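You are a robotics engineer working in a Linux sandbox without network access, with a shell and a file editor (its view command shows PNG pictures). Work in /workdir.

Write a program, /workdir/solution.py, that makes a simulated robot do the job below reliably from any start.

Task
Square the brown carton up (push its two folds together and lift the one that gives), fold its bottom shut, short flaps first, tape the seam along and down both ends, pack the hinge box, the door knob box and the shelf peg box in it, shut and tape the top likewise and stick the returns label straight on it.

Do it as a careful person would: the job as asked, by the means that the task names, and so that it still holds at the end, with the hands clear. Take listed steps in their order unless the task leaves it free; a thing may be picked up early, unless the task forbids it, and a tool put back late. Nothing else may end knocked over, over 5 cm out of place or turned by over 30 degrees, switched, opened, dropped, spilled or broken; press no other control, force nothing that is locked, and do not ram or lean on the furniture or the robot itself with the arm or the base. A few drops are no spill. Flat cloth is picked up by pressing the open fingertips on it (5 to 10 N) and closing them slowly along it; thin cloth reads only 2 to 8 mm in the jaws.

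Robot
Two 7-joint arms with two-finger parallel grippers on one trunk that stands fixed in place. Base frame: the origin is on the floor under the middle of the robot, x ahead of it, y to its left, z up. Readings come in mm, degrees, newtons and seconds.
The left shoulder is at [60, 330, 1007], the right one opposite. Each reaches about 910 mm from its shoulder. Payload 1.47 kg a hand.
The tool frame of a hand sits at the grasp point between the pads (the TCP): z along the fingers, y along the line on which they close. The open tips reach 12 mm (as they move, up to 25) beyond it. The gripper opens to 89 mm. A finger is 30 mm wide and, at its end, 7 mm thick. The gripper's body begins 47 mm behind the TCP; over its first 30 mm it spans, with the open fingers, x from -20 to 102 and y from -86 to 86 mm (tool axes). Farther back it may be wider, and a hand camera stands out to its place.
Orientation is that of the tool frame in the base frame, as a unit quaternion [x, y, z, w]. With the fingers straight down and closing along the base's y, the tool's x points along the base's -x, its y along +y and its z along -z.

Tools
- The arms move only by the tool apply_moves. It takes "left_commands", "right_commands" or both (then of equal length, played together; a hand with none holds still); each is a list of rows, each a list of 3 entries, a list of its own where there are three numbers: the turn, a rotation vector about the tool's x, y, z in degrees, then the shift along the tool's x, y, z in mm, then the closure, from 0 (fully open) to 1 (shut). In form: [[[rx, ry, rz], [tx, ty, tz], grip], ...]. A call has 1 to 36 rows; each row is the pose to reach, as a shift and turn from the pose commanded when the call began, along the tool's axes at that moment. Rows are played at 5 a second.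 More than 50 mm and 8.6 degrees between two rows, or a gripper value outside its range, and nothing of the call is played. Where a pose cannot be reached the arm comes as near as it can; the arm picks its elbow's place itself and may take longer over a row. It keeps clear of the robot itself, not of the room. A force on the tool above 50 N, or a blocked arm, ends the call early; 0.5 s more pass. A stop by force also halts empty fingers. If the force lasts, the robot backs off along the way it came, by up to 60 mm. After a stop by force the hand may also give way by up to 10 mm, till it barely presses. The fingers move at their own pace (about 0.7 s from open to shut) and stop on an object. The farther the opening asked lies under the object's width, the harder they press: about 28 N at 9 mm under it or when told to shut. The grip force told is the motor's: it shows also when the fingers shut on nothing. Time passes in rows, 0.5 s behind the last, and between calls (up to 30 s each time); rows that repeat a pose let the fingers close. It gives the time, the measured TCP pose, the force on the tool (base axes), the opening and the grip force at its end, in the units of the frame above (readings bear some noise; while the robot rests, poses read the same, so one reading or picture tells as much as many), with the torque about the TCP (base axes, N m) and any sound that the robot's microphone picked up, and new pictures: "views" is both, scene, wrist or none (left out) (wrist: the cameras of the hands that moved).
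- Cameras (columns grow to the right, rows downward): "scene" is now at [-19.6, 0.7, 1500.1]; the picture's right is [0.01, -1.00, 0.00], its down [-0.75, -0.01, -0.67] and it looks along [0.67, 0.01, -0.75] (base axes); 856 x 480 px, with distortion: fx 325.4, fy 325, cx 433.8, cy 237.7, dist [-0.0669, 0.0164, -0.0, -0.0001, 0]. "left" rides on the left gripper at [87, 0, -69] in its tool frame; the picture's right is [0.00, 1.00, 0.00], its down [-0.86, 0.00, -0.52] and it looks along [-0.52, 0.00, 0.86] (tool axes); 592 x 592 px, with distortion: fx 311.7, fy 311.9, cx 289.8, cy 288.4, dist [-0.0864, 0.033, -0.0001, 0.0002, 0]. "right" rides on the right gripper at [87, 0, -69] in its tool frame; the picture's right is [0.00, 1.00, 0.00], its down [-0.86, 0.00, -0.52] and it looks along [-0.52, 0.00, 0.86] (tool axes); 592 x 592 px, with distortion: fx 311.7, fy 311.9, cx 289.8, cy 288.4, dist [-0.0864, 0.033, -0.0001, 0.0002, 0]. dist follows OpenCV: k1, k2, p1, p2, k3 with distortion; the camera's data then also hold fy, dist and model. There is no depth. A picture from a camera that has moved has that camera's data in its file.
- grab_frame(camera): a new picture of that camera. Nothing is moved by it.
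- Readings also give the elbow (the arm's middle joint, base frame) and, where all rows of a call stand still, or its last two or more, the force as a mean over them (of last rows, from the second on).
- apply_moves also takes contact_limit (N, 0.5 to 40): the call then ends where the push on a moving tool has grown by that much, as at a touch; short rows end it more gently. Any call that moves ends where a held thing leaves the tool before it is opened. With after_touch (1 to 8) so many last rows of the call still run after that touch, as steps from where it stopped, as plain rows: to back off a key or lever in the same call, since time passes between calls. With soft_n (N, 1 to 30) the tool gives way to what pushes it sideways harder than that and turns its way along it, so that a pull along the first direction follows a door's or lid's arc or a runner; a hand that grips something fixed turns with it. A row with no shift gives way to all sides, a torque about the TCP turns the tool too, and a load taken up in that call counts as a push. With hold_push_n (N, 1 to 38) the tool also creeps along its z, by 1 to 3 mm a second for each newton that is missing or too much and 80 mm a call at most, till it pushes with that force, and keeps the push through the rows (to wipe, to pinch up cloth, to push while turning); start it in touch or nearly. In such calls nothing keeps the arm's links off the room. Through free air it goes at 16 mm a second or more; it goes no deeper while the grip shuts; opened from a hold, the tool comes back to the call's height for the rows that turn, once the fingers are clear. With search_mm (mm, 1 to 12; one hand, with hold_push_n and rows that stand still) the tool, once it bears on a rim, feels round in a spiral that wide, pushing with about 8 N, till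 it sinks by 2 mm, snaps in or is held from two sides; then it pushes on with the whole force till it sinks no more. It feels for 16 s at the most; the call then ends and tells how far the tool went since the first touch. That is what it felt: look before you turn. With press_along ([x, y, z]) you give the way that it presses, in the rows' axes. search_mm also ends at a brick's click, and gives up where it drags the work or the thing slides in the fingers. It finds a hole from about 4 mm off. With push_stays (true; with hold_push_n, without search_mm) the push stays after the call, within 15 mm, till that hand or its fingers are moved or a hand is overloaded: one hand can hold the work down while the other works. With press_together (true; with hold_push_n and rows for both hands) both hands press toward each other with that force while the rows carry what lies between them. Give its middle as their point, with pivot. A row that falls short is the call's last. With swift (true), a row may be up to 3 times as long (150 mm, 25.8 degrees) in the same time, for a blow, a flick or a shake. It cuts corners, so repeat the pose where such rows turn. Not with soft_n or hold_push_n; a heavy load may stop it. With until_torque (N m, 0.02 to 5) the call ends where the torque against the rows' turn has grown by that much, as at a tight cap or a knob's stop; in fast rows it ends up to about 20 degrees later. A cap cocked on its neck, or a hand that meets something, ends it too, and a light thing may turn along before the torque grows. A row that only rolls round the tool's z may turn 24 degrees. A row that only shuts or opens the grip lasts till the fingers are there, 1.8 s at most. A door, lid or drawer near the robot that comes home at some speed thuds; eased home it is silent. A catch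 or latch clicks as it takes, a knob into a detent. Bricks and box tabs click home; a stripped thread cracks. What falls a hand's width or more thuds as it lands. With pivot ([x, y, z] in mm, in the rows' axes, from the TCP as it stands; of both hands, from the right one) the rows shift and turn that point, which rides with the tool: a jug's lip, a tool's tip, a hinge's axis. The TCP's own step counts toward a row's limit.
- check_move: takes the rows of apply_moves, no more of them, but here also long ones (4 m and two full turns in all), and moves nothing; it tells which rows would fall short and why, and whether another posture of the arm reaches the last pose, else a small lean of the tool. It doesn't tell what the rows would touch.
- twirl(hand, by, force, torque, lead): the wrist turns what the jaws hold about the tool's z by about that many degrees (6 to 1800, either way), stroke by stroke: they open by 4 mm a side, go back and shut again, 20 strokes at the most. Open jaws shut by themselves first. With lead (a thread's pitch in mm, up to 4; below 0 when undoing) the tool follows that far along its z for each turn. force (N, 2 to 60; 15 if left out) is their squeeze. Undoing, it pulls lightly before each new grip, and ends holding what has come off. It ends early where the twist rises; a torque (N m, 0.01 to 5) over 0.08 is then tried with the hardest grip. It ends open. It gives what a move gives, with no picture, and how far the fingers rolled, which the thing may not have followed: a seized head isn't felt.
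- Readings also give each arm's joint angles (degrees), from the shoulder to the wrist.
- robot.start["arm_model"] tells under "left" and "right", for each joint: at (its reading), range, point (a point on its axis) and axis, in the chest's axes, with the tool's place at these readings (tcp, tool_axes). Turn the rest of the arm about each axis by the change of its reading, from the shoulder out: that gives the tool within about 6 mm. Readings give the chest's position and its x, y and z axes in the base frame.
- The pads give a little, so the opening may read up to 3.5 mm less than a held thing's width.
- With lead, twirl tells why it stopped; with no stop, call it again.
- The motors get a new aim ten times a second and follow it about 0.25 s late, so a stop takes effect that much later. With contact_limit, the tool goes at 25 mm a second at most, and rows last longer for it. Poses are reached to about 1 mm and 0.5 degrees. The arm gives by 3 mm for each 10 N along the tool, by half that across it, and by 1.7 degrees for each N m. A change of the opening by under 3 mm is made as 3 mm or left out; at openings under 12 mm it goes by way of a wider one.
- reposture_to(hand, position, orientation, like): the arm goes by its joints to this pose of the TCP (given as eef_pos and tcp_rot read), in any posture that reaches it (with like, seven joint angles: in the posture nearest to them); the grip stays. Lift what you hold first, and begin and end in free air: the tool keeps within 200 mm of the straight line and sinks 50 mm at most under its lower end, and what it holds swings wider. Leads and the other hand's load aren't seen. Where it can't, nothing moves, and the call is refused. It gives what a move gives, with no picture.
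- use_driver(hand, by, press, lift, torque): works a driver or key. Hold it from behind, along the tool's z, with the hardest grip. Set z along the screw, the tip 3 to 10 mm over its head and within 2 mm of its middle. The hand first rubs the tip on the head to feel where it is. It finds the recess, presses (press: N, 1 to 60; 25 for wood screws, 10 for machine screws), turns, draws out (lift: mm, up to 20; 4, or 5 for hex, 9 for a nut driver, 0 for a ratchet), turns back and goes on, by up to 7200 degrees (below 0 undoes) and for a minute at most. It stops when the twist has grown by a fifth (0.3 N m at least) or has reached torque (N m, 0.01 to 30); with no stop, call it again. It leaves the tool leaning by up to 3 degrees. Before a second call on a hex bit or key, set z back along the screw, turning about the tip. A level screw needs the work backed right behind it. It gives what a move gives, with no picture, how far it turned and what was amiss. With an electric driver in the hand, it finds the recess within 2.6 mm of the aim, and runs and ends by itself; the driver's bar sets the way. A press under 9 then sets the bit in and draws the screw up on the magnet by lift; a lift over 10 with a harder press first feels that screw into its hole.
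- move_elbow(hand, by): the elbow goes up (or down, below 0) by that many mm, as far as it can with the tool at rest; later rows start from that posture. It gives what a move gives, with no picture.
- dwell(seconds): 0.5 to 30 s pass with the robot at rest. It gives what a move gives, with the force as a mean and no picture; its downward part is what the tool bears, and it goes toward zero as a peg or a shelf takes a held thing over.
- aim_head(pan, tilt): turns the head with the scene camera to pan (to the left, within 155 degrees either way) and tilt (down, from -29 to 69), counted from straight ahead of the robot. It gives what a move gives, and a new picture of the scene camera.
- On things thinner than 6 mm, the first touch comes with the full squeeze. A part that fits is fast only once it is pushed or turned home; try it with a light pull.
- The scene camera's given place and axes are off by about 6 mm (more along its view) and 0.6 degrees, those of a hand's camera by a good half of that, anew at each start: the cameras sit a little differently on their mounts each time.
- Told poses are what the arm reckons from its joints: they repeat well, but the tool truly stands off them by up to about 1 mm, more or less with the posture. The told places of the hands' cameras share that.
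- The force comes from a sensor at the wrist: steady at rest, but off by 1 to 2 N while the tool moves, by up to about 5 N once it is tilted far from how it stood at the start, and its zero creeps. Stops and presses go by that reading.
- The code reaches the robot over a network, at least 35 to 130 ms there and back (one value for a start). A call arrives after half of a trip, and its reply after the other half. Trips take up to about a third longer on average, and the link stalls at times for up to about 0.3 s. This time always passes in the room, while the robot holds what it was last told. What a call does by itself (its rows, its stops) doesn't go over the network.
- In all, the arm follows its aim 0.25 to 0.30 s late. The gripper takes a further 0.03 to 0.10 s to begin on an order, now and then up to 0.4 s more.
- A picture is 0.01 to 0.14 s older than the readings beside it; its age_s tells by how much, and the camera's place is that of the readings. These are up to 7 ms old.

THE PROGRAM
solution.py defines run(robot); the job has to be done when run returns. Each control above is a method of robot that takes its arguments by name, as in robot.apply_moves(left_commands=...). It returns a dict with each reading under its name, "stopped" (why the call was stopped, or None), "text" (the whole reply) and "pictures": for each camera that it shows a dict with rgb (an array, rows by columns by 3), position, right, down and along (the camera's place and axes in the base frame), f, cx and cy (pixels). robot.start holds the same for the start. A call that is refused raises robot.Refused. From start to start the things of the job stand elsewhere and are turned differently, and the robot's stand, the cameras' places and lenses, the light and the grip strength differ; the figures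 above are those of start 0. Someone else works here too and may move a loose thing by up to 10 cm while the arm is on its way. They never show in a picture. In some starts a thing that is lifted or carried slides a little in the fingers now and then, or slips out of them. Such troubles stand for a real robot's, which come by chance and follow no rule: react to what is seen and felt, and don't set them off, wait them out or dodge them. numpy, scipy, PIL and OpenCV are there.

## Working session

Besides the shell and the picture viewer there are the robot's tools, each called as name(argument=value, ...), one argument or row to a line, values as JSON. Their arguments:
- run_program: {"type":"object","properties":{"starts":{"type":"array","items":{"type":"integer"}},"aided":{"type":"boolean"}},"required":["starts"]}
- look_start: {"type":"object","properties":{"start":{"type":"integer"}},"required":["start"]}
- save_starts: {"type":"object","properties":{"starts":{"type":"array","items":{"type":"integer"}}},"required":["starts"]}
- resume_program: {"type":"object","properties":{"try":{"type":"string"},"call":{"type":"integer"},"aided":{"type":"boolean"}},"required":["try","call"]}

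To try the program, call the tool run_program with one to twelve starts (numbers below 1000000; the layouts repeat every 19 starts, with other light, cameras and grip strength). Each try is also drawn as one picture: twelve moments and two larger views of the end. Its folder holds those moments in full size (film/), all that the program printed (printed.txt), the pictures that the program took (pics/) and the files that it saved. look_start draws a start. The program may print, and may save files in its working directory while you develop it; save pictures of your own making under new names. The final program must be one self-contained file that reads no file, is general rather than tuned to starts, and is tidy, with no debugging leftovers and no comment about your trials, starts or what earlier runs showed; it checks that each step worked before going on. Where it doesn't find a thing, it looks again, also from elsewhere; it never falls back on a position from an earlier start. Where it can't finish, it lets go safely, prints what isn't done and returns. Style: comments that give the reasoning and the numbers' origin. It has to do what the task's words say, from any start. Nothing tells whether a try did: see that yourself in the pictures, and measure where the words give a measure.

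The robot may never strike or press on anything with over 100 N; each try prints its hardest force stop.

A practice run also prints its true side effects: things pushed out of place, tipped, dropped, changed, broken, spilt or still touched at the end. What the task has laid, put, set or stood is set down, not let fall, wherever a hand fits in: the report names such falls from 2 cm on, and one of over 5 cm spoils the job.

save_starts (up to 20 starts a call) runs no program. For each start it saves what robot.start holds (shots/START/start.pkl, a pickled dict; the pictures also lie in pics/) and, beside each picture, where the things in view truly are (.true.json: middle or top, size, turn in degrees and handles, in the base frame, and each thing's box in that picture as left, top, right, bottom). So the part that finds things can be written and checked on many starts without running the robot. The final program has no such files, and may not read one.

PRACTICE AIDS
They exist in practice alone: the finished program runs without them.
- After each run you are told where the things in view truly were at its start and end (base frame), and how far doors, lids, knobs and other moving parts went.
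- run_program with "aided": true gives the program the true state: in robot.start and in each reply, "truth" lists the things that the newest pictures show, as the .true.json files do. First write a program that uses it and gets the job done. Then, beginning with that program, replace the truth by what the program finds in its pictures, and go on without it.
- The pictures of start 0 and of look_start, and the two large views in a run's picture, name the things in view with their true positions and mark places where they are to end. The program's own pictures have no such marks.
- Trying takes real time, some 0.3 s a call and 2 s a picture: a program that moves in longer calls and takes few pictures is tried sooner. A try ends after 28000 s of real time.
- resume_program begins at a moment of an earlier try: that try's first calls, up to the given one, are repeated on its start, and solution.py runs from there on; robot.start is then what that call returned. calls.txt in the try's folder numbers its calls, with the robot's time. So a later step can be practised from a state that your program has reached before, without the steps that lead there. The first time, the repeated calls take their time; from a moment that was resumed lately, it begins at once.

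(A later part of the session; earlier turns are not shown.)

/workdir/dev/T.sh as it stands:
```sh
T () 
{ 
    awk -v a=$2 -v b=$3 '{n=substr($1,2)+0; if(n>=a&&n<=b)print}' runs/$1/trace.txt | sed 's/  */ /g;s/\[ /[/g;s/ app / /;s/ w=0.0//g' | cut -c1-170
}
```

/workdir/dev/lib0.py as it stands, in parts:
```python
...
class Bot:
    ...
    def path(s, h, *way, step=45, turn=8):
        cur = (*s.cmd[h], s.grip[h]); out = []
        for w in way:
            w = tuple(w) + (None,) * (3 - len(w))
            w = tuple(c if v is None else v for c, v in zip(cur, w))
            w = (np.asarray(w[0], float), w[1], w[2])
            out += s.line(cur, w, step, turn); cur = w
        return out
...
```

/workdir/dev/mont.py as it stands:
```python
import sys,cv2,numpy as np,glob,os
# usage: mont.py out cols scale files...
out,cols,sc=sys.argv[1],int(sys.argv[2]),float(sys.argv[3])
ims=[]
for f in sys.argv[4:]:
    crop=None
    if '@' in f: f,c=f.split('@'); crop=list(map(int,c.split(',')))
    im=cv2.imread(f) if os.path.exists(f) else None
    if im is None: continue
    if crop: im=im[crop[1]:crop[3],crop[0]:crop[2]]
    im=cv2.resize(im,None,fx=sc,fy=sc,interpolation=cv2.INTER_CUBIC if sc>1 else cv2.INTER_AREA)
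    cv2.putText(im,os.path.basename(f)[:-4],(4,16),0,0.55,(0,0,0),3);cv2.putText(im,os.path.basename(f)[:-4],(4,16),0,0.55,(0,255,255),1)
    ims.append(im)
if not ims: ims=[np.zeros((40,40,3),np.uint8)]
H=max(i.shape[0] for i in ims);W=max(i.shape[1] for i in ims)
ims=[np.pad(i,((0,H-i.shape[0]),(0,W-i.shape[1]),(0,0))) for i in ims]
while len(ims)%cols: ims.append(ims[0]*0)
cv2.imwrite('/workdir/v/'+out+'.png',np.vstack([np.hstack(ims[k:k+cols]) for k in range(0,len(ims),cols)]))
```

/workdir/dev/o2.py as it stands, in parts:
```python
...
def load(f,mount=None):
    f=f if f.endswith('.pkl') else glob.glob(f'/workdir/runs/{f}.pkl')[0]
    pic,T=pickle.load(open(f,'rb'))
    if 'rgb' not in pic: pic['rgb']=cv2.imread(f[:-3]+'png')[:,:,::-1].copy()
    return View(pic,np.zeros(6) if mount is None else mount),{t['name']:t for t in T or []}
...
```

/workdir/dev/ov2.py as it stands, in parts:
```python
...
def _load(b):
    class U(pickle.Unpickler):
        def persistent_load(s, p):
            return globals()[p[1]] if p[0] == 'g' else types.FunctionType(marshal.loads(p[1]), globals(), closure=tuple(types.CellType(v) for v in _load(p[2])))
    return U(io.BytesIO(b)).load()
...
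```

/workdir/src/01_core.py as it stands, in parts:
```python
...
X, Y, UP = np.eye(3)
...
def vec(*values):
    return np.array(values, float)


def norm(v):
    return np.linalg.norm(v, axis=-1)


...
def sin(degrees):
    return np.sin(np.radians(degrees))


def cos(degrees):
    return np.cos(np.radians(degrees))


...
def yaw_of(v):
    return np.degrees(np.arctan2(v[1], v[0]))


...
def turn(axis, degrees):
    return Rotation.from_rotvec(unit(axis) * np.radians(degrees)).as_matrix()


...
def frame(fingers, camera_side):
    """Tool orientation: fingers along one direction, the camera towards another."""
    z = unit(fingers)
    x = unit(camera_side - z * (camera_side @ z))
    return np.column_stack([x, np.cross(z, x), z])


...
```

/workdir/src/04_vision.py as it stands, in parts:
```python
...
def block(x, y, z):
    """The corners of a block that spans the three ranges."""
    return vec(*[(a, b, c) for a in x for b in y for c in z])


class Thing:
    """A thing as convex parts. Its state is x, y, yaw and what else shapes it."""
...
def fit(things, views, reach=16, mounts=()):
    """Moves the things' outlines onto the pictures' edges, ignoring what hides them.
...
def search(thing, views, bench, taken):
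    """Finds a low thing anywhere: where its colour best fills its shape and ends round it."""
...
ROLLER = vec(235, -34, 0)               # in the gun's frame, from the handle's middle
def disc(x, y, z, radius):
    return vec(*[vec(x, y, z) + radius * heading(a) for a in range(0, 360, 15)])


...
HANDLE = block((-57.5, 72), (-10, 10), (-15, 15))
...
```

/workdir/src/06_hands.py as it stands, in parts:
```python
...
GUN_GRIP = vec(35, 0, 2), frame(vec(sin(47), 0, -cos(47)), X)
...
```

View /workdir/v/a.png

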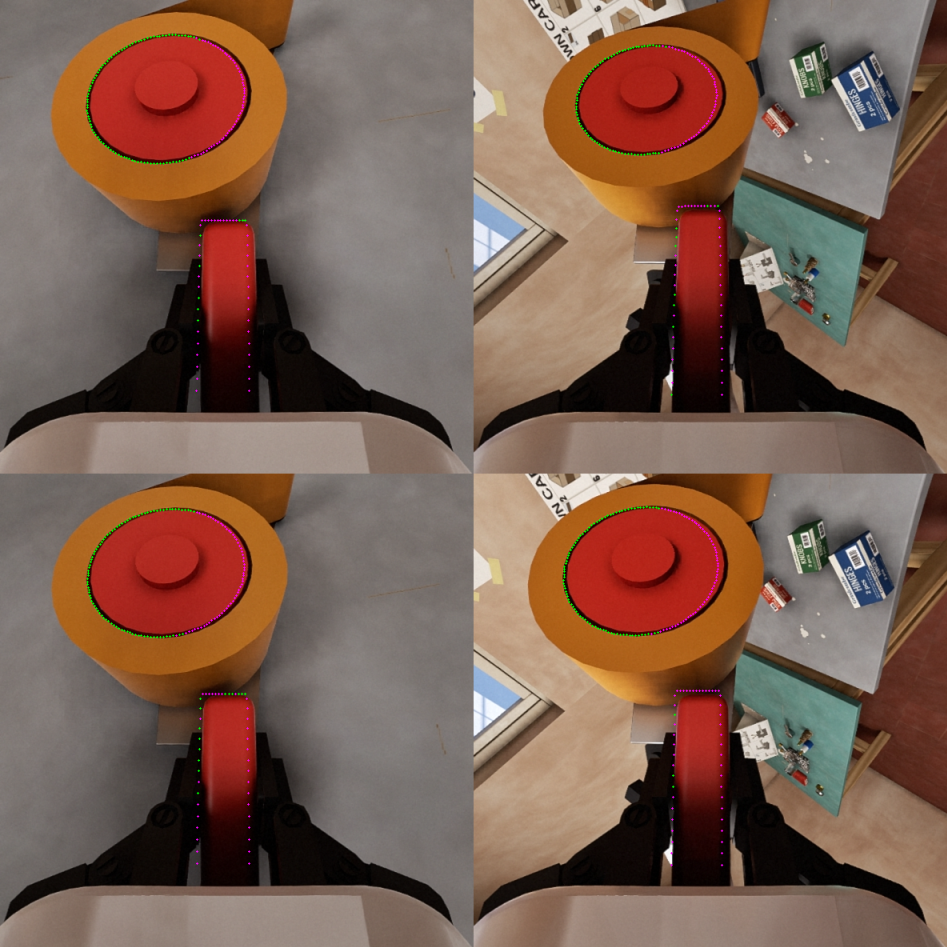

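```bash
cd /workdir; cat > /tmp/hg.py <<'E'
exec(open('/workdir/dev/o2.py').read())
import os,re
def held(pose,hub=(130,27,25.5,36.5),H=HANDLE,tw=.01):
    def parts(x,y,z,pitch,twist):
        axes=pose[1]@frame(vec(sin(pitch),0,-cos(pitch)),X).T@turn(UP,twist)
        return [pose[0]+(p-(x,y,z))@axes.T for p in (H,disc(*hub))]
    return Thing(parts,['red'],(0,0,0,33,0,-1,47,0),(.01,.01,.01,8,3,8,8,tw))
D=[]
for d in sorted(glob.glob('/workdir/runs/07[45]_*'))+sorted(glob.glob('/workdir/runs/068_*')):
    tr={}
    for l in open(d+'/trace.txt'):
        m=re.search(r'\|r .*?w=([\d.]+)',l)
        if m: tr[int(l.split()[0][1:])]=float(m[1])
    fr=sorted(glob.glob(d+'/*_fit.pkl'))[0]; M=_load(open(fr,'rb').read())[4]
    for f in sorted(glob.glob(d+'/*_right.pkl')):
        n=int(os.path.basename(f)[:4]); k=[q for q in tr if q<n]
        if not k or not 19<tr[max(k)]<26: continue
        v,T=load(f,M['right']); t=T.get('red tape gun')
        if not t: continue
        R=frame(np.array(v.picture['along']),-np.array(v.picture['down']))@turn(Y,31.3); p=v.picture['position']-R@vec(87,0,-69)
        h=R.T@(vec(*t['handles'][0])-p); c=R.T@(vec(*t['centre'])-p)
        if norm(h)>80: continue
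        pitch=np.degrees(np.arctan2((c-h)[2],(c-h)[0])); G=frame(vec(sin(pitch),0,-cos(pitch)),X); tg=-G@h
        D.append((d[-11:],n,v,(p,R),vec(*tg,pitch,yaw_of(G@(c-h))-9.9),p[2]<800))
def roller(x,z,pi): return frame(vec(sin(pi),0,-cos(pi)),X).T@(ROLLER-(x,0,z))
G0=GUN_GRIP[1]
def trial(name,**k):
    E=[]
    for d,n,v,pose,tg,low in D:
        g=held(pose,**k); fit([g],[v],14); s=g.state[3:]
        E.append([*(s-tg),*(G0@(roller(s[0],s[2],s[3])-roller(tg[0],tg[2],tg[3])))[::2],g.match,low])
    E=np.array(E); np.set_printoptions(precision=2)
    for low in (1,0):
        e=E[E[:,-1]==low][:,:-1]; print(name,low,len(e),'med',np.median(e,0),'sd',1.48*np.median(abs(e-np.median(e,0)),0),'max',abs(e[:,5:7]).max(0),'minmatch',np.sort(e[:,7])[:3])
trial('base'); trial('twist',tw=3)
trial('w11',H=block((-57.5,72),(-11,11),(-15,15)),tw=3)
E
python3 /tmp/hg.py
```

```text
base 1 53 med [ 4.07  1.16  0.17  0.13 -0.98 -4.07 -0.42  0.83] sd [1.1  0.89 1.04 0.14 0.33 1.11 0.47 0.02] max [6.67 3.49] minmatch [0.78 0.8  0.8 ]
base 0 49 med [ 2.62  3.39 -0.75 -0.09 -0.2  -2.59  1.16  0.8 ] sd [1.27 1.09 1.02 0.35 0.23 1.19 1.36 0.02] max [ 4.56 26.66] minmatch [0.28 0.4  0.77]
twist 1 53 med [ 4.03  1.29  0.03  0.12 -0.93 -4.02 -0.45  0.83] sd [1.13 0.92 0.86 0.11 0.26 1.13 0.48 0.01] max [6.61 3.48] minmatch [0.8  0.81 0.81]
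twist 0 49 med [ 3.19  1.89 -0.82 -0.   -1.04 -3.13  1.13  0.85] sd [1.32 0.77 1.   0.42 0.29 1.25 1.37 0.02] max [ 4.97 26.45] minmatch [0.37 0.42 0.8 ]
w11 1 53 med [ 4.14  0.85  0.11  0.11 -1.17 -4.13 -0.45  0.85] sd [1.15 0.74 1.06 0.16 0.28 1.15 0.52 0.01] max [6.58 3.44] minmatch [0.82 0.82 0.82]
w11 0 49 med [ 2.95  2.09 -0.8  -0.06 -0.99 -2.96  1.15  0.82] sd [1.35 0.76 1.05 0.36 0.6  1.31 1.37 0.01] max [ 4.77 26.82] minmatch [0.38 0.39 0.77]
```

```bash
cd /workdir; cut -c1-330 runs/074_start14/log.txt | sed 's/  */ /g' | tail -42 | head -30; . dev/T.sh; T 074_start14 505 548
```

```text
 trouble #311 [519. 118. 880.] [ 450. -420. 1130.] Trouble in packing the hinge box: the fingers found no way down beside it
 stock #330 [ 576 -589 9]0.83 [ 532 70 -112]0.45 [624 134 -52]0.61 [ 621 237 -106]0.90
[10] #330 again #341 blue m=0.37 [ 533.2 68.8 -110.2] moved 1
[11] #354 [12] #378 [13] #404 [14] #417 [15] #442 hops #443+8 l [ 4 -20 -1 122 47 74 133] -> [ 112 -51 -55 108 -44 88 -150] strain 16.8
 REFUSED after #486 reposture_to it found no way there; nothing moved
 press #491+8 r went 21.3
 press #518+7 r went 17.1
 trouble #527 [ 570. -149. 847.] [331. 57. 939.] [[ 27. 62. 6. 50. 39. 78. -32.]] [[ 76. 31. 12. 115. 103. -74. 82.]]
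Trouble in shutting and taping the top: the right hand fell short of its aim
Trouble in letting go: the right hand fell short of its aim
Trouble in letting go: the right hand fell short of its aim
Trouble in letting go: the right hand fell short of its aim
[15] #537 REFUSED after #539 reposture_to it found no way there; nothing moved
 see #547 m=0.49 [ 533 -265 -39 92 78 85 52 49] d=46/16 err [-0.4 -0.1 -0.6] th=92 [90, 90, 51, 43] z=772 tilt=90
 STOP #549 stopped in row 28 (right hand): the force on the tool passed its
 trouble #549 [ 485. -150. 974.] [ 495. -340. 1016.] Trouble in shutting and taping the top: stopped in row 28 (right hand): the force on the tool passed its limit at 69 N (the readings are from after the stop); the commanded pose is now the measured one
 gun end #564 slid [-11.4 0.7 -11.8 -15. -1.2 -8.8]
 stock #588 [ 562 -594 9]0.83
[15] #588 REFUSED after #623 reposture_to it found no way there; nothing moved
 press #628+8 r went 21.4
 gun end #665 slid [-5.7 0.7 4.9 -0. -1.5 0.2]
 REFUSED after #667 reposture_to it found no way there; nothing moved
 see #681 m=0.63 [ 534 -264 -39 92 79 75 89 92] d=1/-0 err [-0.8 0.6 0.4] th=92 [90, 90, 51, 50] z=772 tilt=90
 trouble #686 [ 450. 150. 1130.] [ 650. -363. 942.] Trouble in shutting and taping the top: no tape is seen along the seam
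 stock #707 [ 573 -598 11]0.84
[15] #707 REFUSED after #748 reposture_to it found no way there; nothing moved
 REFUSED after #748 reposture_to it found no way there; nothing moved
 press #753+9 r went 22.5
 REFUSED after #797 reposture_to it found no way there; nothing moved
 trouble #816 [ 450. 150. 1130.] [ 660. -365. 942.] Trouble in shutting and taping the top: no tape is seen down the near end
#505 t=926 |l [503. -135.7 888.9] F=[-1.1 0.6 0.2] w=33.9 |r [544.7 -209.9 1016.6] F=[1.6 -0.8 8.4] w=22.2
#506 t=928 |l [477. 145.9 1102. ] F=[-1.4 0.6 0.5] w=33.9 |r [544.7 -209.8 1016.6] F=[1.1 -0.3 9.6] w=22.2
#507 t=930 rep |l [387.7 176.1 1148. ] F=[-1. 0.5 0.5] w=33.9 |r [544.9 -210. 1016.7] F=[1. -0.3 9.9] w=22.2
#508 t=932 rep |l [444.4 133. 1111.3] F=[-2.1 0.3 1.2] w=33.9 |r [544.9 -210.1 1016.7] F=[1.2 -0.3 9.7] w=22.2
#509 t=936 |l [557. -162.2 893.5] F=[-1.5 -0.2 1.3] |r [544.8 -210.1 1016.7] F=[1.2 -0.4 10. ] w=21.8
#510 t=938 |l [557.2 -161.5 842.5] F=[-1.5 -0.2 1. ] |r [544.8 -210.1 1016.7] F=[1.1 -0.3 9.8] w=21.8
#511 t=939 |l [557.1 -161.3 837.3] F=[-1.8 -0.3 1.4] |r [544.8 -210.1 1016.7] F=[1.1 -0.5 10. ] w=21.8
#512 t=940 |l [557.7 -161.7 832.5] F=[-1.5 -0.1 1.4] |r [544.8 -210.1 1016.7] F=[1.2 -0.5 9.7] w=21.8
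#513 t=941 |l [557.8 -161.8 829.4] F=[-1.4 0.3 4.1] |r [544.8 -210.1 1016.7] F=[1.2 -0.4 9.5] w=21.8
#514 t=942 |l [557.9 -161.7 828.5] F=[-3.1 1.8 8.2] |r [544.8 -210.1 1016.7] F=[1.3 -0.4 9.4] w=21.8
#515 t=942 |l [557.9 -161.7 828. ] F=[-3.7 2.6 10.1] |r [544.8 -210.1 1016.7] F=[1.3 -0.5 9.4] w=21.8
#516 t=943 |l [557.9 -161.7 828. ] F=[-4.2 3. 11.7] |r [544.8 -210.1 1016.7] F=[1.4 -0.7 9.3] w=21.8
#517 t=951 |l [558. -161.7 828. ] F=[-4.1 2.9 11.8] |r [424.5 -45.8 986.3] F=[1.7 -1.7 4.9] w=21.8
#518 t=955 |l [558. -161.8 828. ] F=[-4.1 2.9 12. ] |r [389.6 3.6 949.5] F=[1.2 -0.8 -2.7] w=21.8
#519 t=956 |l [558.1 -161.8 828. ] F=[-4.2 2.7 11.9] |r [392. 0.2 949.8] F=[1.5 -0.9 -3. ] w=21.8
#520 t=956 |l [558.1 -161.8 828. ] F=[-4.1 3.1 12. ] |r [393.6 -2. 950.2] F=[1.1 -0.8 -2.5] w=21.8
#521 t=957 |l [558.1 -161.8 828. ] F=[-4.2 2.9 12. ] |r [396.3 -4.5 950.4] F=[0.7 -0.6 -2.8] w=21.8
#522 t=958 |l [558.1 -161.8 828. ] F=[-4. 2.8 11.8] |r [396.4 -6. 950.5] F=[-1.1 1.4 -1.4] w=21.8
#523 t=959 |l [558.2 -162. 828. ] F=[-3.6 2.3 11.7] |r [397.4 -6.6 950.2] F=[-1.5 1.8 -1.4] w=21.8
#524 t=960 |l [558.4 -162.2 828.1] F=[-3.3 2.1 11.7] |r [397.9 -7.6 950.3] F=[-1.4 2.4 -1.6] w=21.8
#525 t=961 |l [558.6 -162.5 828.1] F=[-2.5 1.2 11.3] |r [398.2 -8.3 950.6] F=[-2. 3.3 -0.7] w=21.8
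#526 t=963 |l [558.7 -162.6 828.1] F=[-2.5 1.1 11.1] |r [398.4 -7.7 924.9] F=[-1.3 2.1 -1.1] w=21.8
#527 t=966 |l [558.7 -162.6 828.1] F=[-2.4 1.1 11.3] |r [353.5 54.8 927.3] F=[1.1 -1. -2.9] w=21.8
#529 t=968 |l [561. -161.7 838.1] F=[-0.1 -0.4 4.2] w=16.4
#530 t=970 |l [538.8 -143.6 1003.2] F=[-1.5 -0.5 1.1] w=16.0
#531 t=971 |r [351.2 51. 957.8] F=[1. -0.9 -3. ] w=21.8
#532 t=972 |l [538.2 -144. 1003.6] F=[-1.5 -0.3 1.3] w=32.0
#533 t=973 |l [537.2 -143.4 1011.1] F=[-1.5 -0.1 1.1] w=32.0
#534 t=974 |r [351.4 51. 958.8] F=[1.1 -1. -2.9] w=21.8
#535 t=975 |l [537.5 -142.8 1011.3] F=[-1.4 0. 1.3] w=48.0
#536 t=976 |l [537.5 -142.8 1011.3] F=[-1.4 0. 1.2] w=48.0
#537 t=977 |r [351.3 51. 958.7] F=[1.2 -1. -2.8] w=21.8
#538 t=981 |l [443.2 132.6 1111.5] F=[-1.7 0.7 1.5] w=48.0 |r [483.8 -441.7 1187.6] F=[1. -1.1 -3.4] w=21.8
#539 t=983 rep |r [662.9 -486.6 1295.3] F=[1.7 -1.1 -2.7] w=21.8
#540 t=984 rep |r [712.1 -464.4 1344. ] F=[1.4 -1.5 -2.3] w=21.8
#541 t=986 rep |r [730.9 -426. 1364.6] F=[1.3 -1. -2.6] w=21.8
#542 t=988 rep |r [669.3 -374.3 1293.1] F=[0.6 -0.5 -2.6] w=21.8
#543 t=991 rep |r [473.1 -408.1 1177.5] F=[-0.1 0. -3.3] w=21.8
#544 t=993 |l [454.8 129.6 1114.3] F=[-2.4 2. 0.9] w=88.5 |r [453.8 -409.1 1107.7] F=[-0.1 0. -3. ] w=21.8
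#548 t=995 |l [477.8 129.7 1115.5] F=[-2.2 2.3 1.3] w=88.5 |r [472.9 -408.4 1176.5] F=[0.1 -0.3 -3. ] w=21.8
```

```bash
cd /workdir; cut -c1-250 runs/074_start15/log.txt | sed 's/  */ /g' | head -30; . dev/T.sh; T 074_start15 247 262; T 074_start15 305 345; ls runs/074_start15/*.png | awk -F/ '{print $3}' | sed -n '50,100p' | tr '\n' ' '
```

```text
[0] #0 found [ 570 -637 10]0.83 [ 627 -291 -87]0.74 [659 10 14]0.88 [536 30 -89]0.56 [569 173 -37]0.76 [ 735 161 -181]0.95
 sites [ 591 -315 -88] [ 557 -206 -80] [ 533 -266 -55] [ 554 -178 0]
[1] #15 drag #18 blue [533. 31. -89.]->[521. 67. -89.]
[2] #52 drag #57 card [ 626. -290. -87.]->[ 591. -315. -88.]
[3] #95 [4] #114 [5] #131 [6] #151 [7] #174 REFUSED after #206 reposture_to it found no way there; nothing moved
 REFUSED after #206 reposture_to it found no way there; nothing moved
 press #211+8 r went 21.6
 press #236+7 r went 18.3
 REFUSED after #250 reposture_to it found no way there; nothing moved
 REFUSED after #251 reposture_to it found no way there; nothing moved
 STOP #255 stopped in row 9 (right hand): the held thing left the tool; the
 #255 heard: thud
 trouble #255 [ 450. 150. 1128.] [ 608. -633. 946.] Trouble in shutting and taping the bottom: the right hand lost what it carried
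 stock #305 [ 571 -642 10]0.54 [631 258 -89]0.59 [569 173 -37]0.62 [ 735 161 -181]0.90
[7] #305 trouble #322 [ 450. 150. 1130.] [ 607. -634. 919.] Trouble in shutting and taping the bottom: a thing is not seen where it lay, nor near by
 stock #373 [ 571 -642 10]0.54 [630 257 -89]0.62 [569 174 -37]0.64 [ 735 161 -181]0.90
[7] #373 again #386 red m=0.47 [ 416.2 -861.2 -0.2] moved 269
 again #388 red m=0.32 [ 534.9 -826.8 122.2] moved 124
 trouble #390 [ 450. 150. 1130.] [ 506. -789. 906.] Trouble in shutting and taping the bottom: a thing is not seen where it lay, nor near by
 stock #409 [ 536 -831 123 180]0.42 [632 258 -92]0.57 [568 173 -37]0.76 [ 735 161 -181]0.96
[7] #409 hops #410+4 r [ 22 -25 -42 118 22 68 -5] -> [ 13 46 -69 47 30 153 161] strain 7.5
 stock #441 [ 544 -856 126 90]0.50 [631 257 -91]0.61 [568 173 -37]0.78 [ 735 161 -180]0.94
 trouble #448 [ 450. 150. 1129.] [ 526. -836. 804.] Trouble in shutting and taping the bottom: the fingers met something on their way down
 hops #454+4 r [ 80 34 -122 100 33 102 160] -> [ 113 42 -140 130 48 54 -38] strain 7.8
 stock #493 [ 546 -858 126 89]0.44 [631 257 -89]0.66 [569 174 -35]0.62 [ 735 161 -181]0.89
[7] #493 stock #525 [ 551 -854 135]0.90 [632 257 -92]0.56 [569 173 -37]0.76 [ 735 161 -181]0.95
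 trouble #555 [ 450. 150. 1130.] [ 517. -822. 750.] Trouble in shutting and taping the bottom: the palm did not meet the handle
 hops #561+4 r [ 69 38 -113 92 29 109 148] -> [ 114 42 -140 130 47 54 -38] strain 7.7
 stock #582 [ 553 -852 135]0.87 [632 257 -92]0.55 [569 173 -37]0.74 [ 735 160 -181]0.94
[7] #582 trouble #616 [ 450. 150. 1130.] [ 517. -824. 751.] Trouble in shutting and taping the bottom: the palm did not meet the handle
#247 t=452 |l [447.8 131.7 1110. ] F=[0. 0.3 0.4] |r [354.8 20.1 1130.3] F=[0. 0.1 -4.8] w=22.1
#248 t=455 |l [456.5 128.4 1116.1] F=[0.3 0.1 0.3] w=88.7 |r [354.7 20.1 1130.2] F=[-0.1 0.2 -5. ] w=22.1
#250 t=458 |r [500.1 -437.1 1187.4] F=[0.1 0.1 -4.9] w=22.1
#251 t=460 rep |r [599.3 -468.4 1275.9] F=[0.1 0. -4.9] w=22.1
#252 t=461 rep |r [626.9 -461.1 1310.2] F=[0.5 0.4 -3.9] w=22.1
#253 t=463 rep |r [637.8 -443.8 1328.9] F=[0.1 0. -5.2] w=22.1
#254 t=466 rep |r [531.3 -411.8 1184.6] F=[0.2 0.2 -4.9] w=22.1
#255 t=468 |r [626.7 -629.8 929. ] F=[-0.1 0.1 -0.7] STOP
#257 t=469 |l [455.6 128.7 1116. ] F=[0.1 0.3 0.3] w=88.7
#258 t=470 |l [455.6 128.6 1116. ] F=[0.1 0.2 0.5] w=88.7
#259 t=472 |r [627.8 -630. 926.6] F=[0.1 0. -1. ] w=16.0
#260 t=473 |r [616.1 -623.6 1009.7] F=[-0.1 0.5 -0.7] w=16.0
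#261 t=475 |l [480.5 128.5 1117.8] F=[-0.1 0.3 0.4] w=88.7 |r [533.1 -411.5 1110.6] F=[0. 0.1 -1. ] w=16.0
#262 t=476 rep |l [482.8 123. 1084.7] F=[-0.1 0.2 0.4] w=88.7
#306 t=543 |l [496. 134.6 1112.2] F=[-0.4 0.5 0.4] w=88.7 |r [501.1 -409.1 1110.9] F=[-0.3 -0.1 -0.9] w=88.4
#307 t=544 rep |l [603.8 53.9 1041.9] F=[0. 0.1 0.7] w=88.7
#308 t=546 rep |l [637.3 33.7 1011.8] F=[0.3 0. 0.6] w=88.7
#309 t=547 rep |l [589.9 55.9 1041.9] F=[-0.3 0.3 0.9] w=88.7
#310 t=549 rep |l [476.1 129.4 1116.2] F=[0.1 0.3 0.6] w=88.7
#311 t=550 |l [455. 129.1 1115.7] F=[0.1 0.6 0.5] w=88.7 |r [458.2 -410.3 1108. ] F=[-0.6 0.2 -1.1] w=88.4
#315 t=551 |r [490.7 -410.4 1108.8] F=[0.3 0.5 -0.9] w=88.4
#316 t=555 |r [639.7 -400.9 982.8] F=[0. 0.2 -0.9] w=88.4
#317 t=557 |r [639.9 -398.7 921. ] F=[0. 0.3 -0.9] w=88.4
#319 t=558 |r [630. -396.9 990.4] F=[0.1 0.2 -0.9] w=88.4
#320 t=560 |r [464.4 -424.1 1103.9] F=[0.2 0.2 -0.8] w=88.4
#321 t=565 |r [625.2 -630.3 901.4] F=[0.2 0.2 -0.3] w=53.7
#324 t=566 |l [454.9 128.8 1116.2] F=[0.1 0. 0.9] w=88.7
#325 t=567 |l [454.9 128.8 1116.2] F=[0. 0. 0.8] w=88.7
#326 t=569 |r [623.9 -631. 901.5] F=[0. 0. -0.9] w=69.7
#327 t=570 |r [609.2 -622.7 1012.5] F=[0.1 -0.1 -0.7] w=69.7
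#328 t=572 |l [474.5 128.6 1116.5] F=[0.2 -0.1 0.3] w=88.7 |r [532. -412.2 1112.2] F=[0. 0. -1.] w=69.7
#329 t=574 rep |l [640. 97.7 1262.4] F=[-0.5 0.7 0.5] w=88.7
#330 t=576 rep |l [525.6 148.6 1109.8] F=[-0.4 0.5 0.5] w=88.7
#331 t=578 |l [576.7 149.8 1061.2] F=[-0.2 0.5 0.5] w=88.7 |r [578.9 -380.2 1061.9] F=[0. 0.3 -0.9] w=88.4
#332 t=579 |l [577.5 150.1 1062.5] F=[-0.2 0.4 0.4] w=88.7 |r [577.5 -380.1 1062.5] F=[0.3 0.3 -0.8] w=88.4
#335 t=581 |l [560.3 186.6 1063.5] F=[-0.3 0.3 0.4] w=88.7 |r [560.1 -342.8 1062.8] F=[0.3 0.3 -1. ] w=88.4
#338 t=585 |l [561.3 113.8 1063.1] F=[-0.1 0.2 0.4] w=88.7 |r [560.1 -417. 1063. ] F=[0. 0.2 -1. ] w=88.4
#341 t=587 |l [497.9 137.5 1109.3] F=[0.1 0.3 0.4] w=88.7 |r [493.7 -432.6 1109.4] F=[0.4 0. -0.8] w=88.4
#342 t=590 |l [460.7 133.7 1112.7] F=[0.3 0.2 0.2] w=88.7 |r [460.4 -408.3 1110.5] F=[0. 0.1 -0.9] w=88.4
#344 t=594 |l [495.4 134.8 1111.6] F=[0. 0.3 0.4] w=88.7 |r [500.8 -408.1 1111.5] F=[0. -0.1 -1.1] w=88.4
#345 t=598 |l [646.8 258.9 1063.3] F=[0.3 0.5 0.2] w=88.7 |r [647.5 -489.2 1062.7] F=[0. -0.3 -0.9] w=88.4
0276_scene.png 0281_left.png 0282_right.png 0284_left.png 0285_right.png 0287_left.png 0288_right.png 0291_scene.png 0295_left.png 0296_right.png 0298_left.png 0299_right.png 0301_left.png 0302_right.png 0305_scene.png 0312_left.png 0313_right.png 0314_scene.png 0318_right.png 0322_right.png 0323_scene.png 0333_left.png 0334_right.png 0336_left.png 0337_right.png 0339_left.png 0340_right.png 0343_scene.png 0347_left.png 0348_right.png 0350_left.png 0351_right.png 0353_left.png 0354_right.png 0357_scene.png 0363_left.png 0364_right.png 0366_left.png 0367_right.png 0369_left.png 0370_right.png 0373_scene.png 0376_left.png 0377_right.png 0378_scene.png 0382_right.png 0386_right.png 0388_right.png 0390_right.png 0391_scene.png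 0399_left.png 
```

```bash
cd /workdir; grep -HE "lost what it carried" runs/0[5-7]*/log.txt | sed 's/  */ /g;s/runs\///;s/\/log.txt//' | cut -c1-190; echo; grep -HE "again .*moved ([2-9][0-9]|[0-9]{3})" runs/0[67]*/log.txt | sed 's/  */ /g;s/runs\///;s/\/log.txt//' | cut -c1-150 | head -30; python3 - <<'E'
import pickle
s=pickle.load(open('/workdir/shots/0/start.pkl','rb')); print(s['arm_model']['right']['range'])
E
```

```text
063_start10: trouble #36 [648. 99. 917.] [ 452. -420. 1128.] Trouble in clearing room for the carton: the left hand lost what it carried
063_start12: trouble #541 [ 545. -117. 857.] [ 621. -542. 798.] Trouble in shutting and taping the top: the right hand lost what it carried
063_start12: trouble #596 [ 544. -118. 856.] [ 614. -546. 998.] Trouble in shutting and taping the top: the right hand lost what it carried
063_start15: trouble #208 [ 517. -205. 932.] [ 604. -636. 891.] Trouble in shutting and taping the bottom: the right hand lost what it carried
063_start3: trouble #198 [ 583. -119. 932.] [ 705. -634. 798.] Trouble in shutting and taping the bottom: the right hand lost what it carried
063_start6: trouble #33 [477. 213. 782.] [ 450. -421. 1129.] Trouble in clearing room for the carton: the left hand lost what it carried
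063_start6: trouble #353 [ 449. 148. 1131.] [ 555. -539. 793.] Trouble in shutting and taping the bottom: the right hand lost what it carried
068_start10: trouble #73 [507. 87. 889.] [ 451. -419. 1129.] Trouble in clearing room for the carton: the left hand lost what it carried
068_start10: trouble #343 [ 462. -88. 1030.] [ 420. -217. 1026.] Trouble in shutting and taping the bottom: the right hand lost what it carried
068_start14: trouble #580 [ 513. -133. 959.] [ 469. -255. 949.] Trouble in shutting and taping the top: the right hand lost what it carried
068_start15: trouble #310 [ 490. -196. 931.] [ 605. -640. 998.] Trouble in shutting and taping the bottom: the right hand lost what it carried
072_start15: trouble #443 [ 485. -197. 930.] [ 634. -722. 988.] TROUBLE the right hand lost what it carried
074_start10: trouble #546 [495. 159. 891.] [ 450. -420. 1130.] Trouble in packing the shelf peg box: the left hand lost what it carried
074_start10:Trouble in letting go: the right hand lost what it carried
074_start13: trouble #354 [525. -33. 965.] [ 450. -420. 1130.] Trouble in packing the shelf peg box: the left hand lost what it carried
074_start15: trouble #255 [ 450. 150. 1128.] [ 608. -633. 946.] Trouble in shutting and taping the bottom: the right hand lost what it carried
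074_start18: trouble #198 [ 543. -123. 931.] [ 554. -534. 936.] Trouble in shutting and taping the bottom: the right hand lost what it carried
074_start42: trouble #448 [ 545. -121. 858.] [ 561. -483. 897.] Trouble in shutting and taping the top: the right hand lost what it carried

062_start5:[1] #34 again #37 blue m=0.74 [ 669.9 10. -181.9] moved 65
062_start5:[11] #346 again #351 green m=0.72 [616.9 213.9 -10.1] moved 34
062_start5:[12] #397 again #402 red m=0.85 [675.3 107.6 -91.2] moved 42
063_start9:[8] #229 [9] #251 [10] #273 [11] #301 [12] #325 again #333 red m=0.49 [ 626.3 250.2 -102.6] moved 59
068_start14:[15] #629 again #659 red m=0.35 [ 753.6 -831.8 181.6] moved 297
068_start17:[9] #237 [10] #259 [11] #283 again #291 green m=0.44 [626.9 117.8 -69.7] moved 88
074_start10:[9] #451 [10] #473 [11] #501 again #509 green m=0.56 [653.1 233.1 -16.1] moved 67
074_start13:[9] #255 [10] #277 [11] #305 [12] #329 again #340 red m=0.72 [ 501.9 82.2 -107.7] moved 59
074_start14:[9] #251 [10] #273 again #285 blue m=0.38 [ 547.9 27. -110.4] moved 89
074_start14: again #289 blue m=0.30 [ 593.5 100. -114.3] moved 86
074_start14: again #293 blue m=0.47 [ 560.4 16.8 -110.7] moved 90
074_start15:[7] #373 again #386 red m=0.47 [ 416.2 -861.2 -0.2] moved 269
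074_start15: again #388 red m=0.32 [ 534.9 -826.8 122.2] moved 124
074_start40:[9] #282 [10] #304 [11] #328 again #336 green m=0.41 [577.1 142.7 -84.1] moved 62
074_start42:[1] #19 again #25 green m=0.36 [ 610.6 234.5 -175.9] moved 83
074_start44:[9] #227 [10] #249 again #261 blue m=0.73 [488.8 58.2 -68.7] moved 73
[[-175.0, 175.0], [-116.0, 118.0], [-175.0, 175.0], [-3.0, 181.0], [-175.0, 175.0], [-95.0, 178.0], [-175.0, 175.0]]
```

```bash
cd /workdir/runs/074_start15; python3 ../../dev/mont.py a 3 0.62 0305_scene.png 0282_right.png 0285_right.png 0288_right.png 0388_right.png 0525_scene.png
```

```text
(no output)
```

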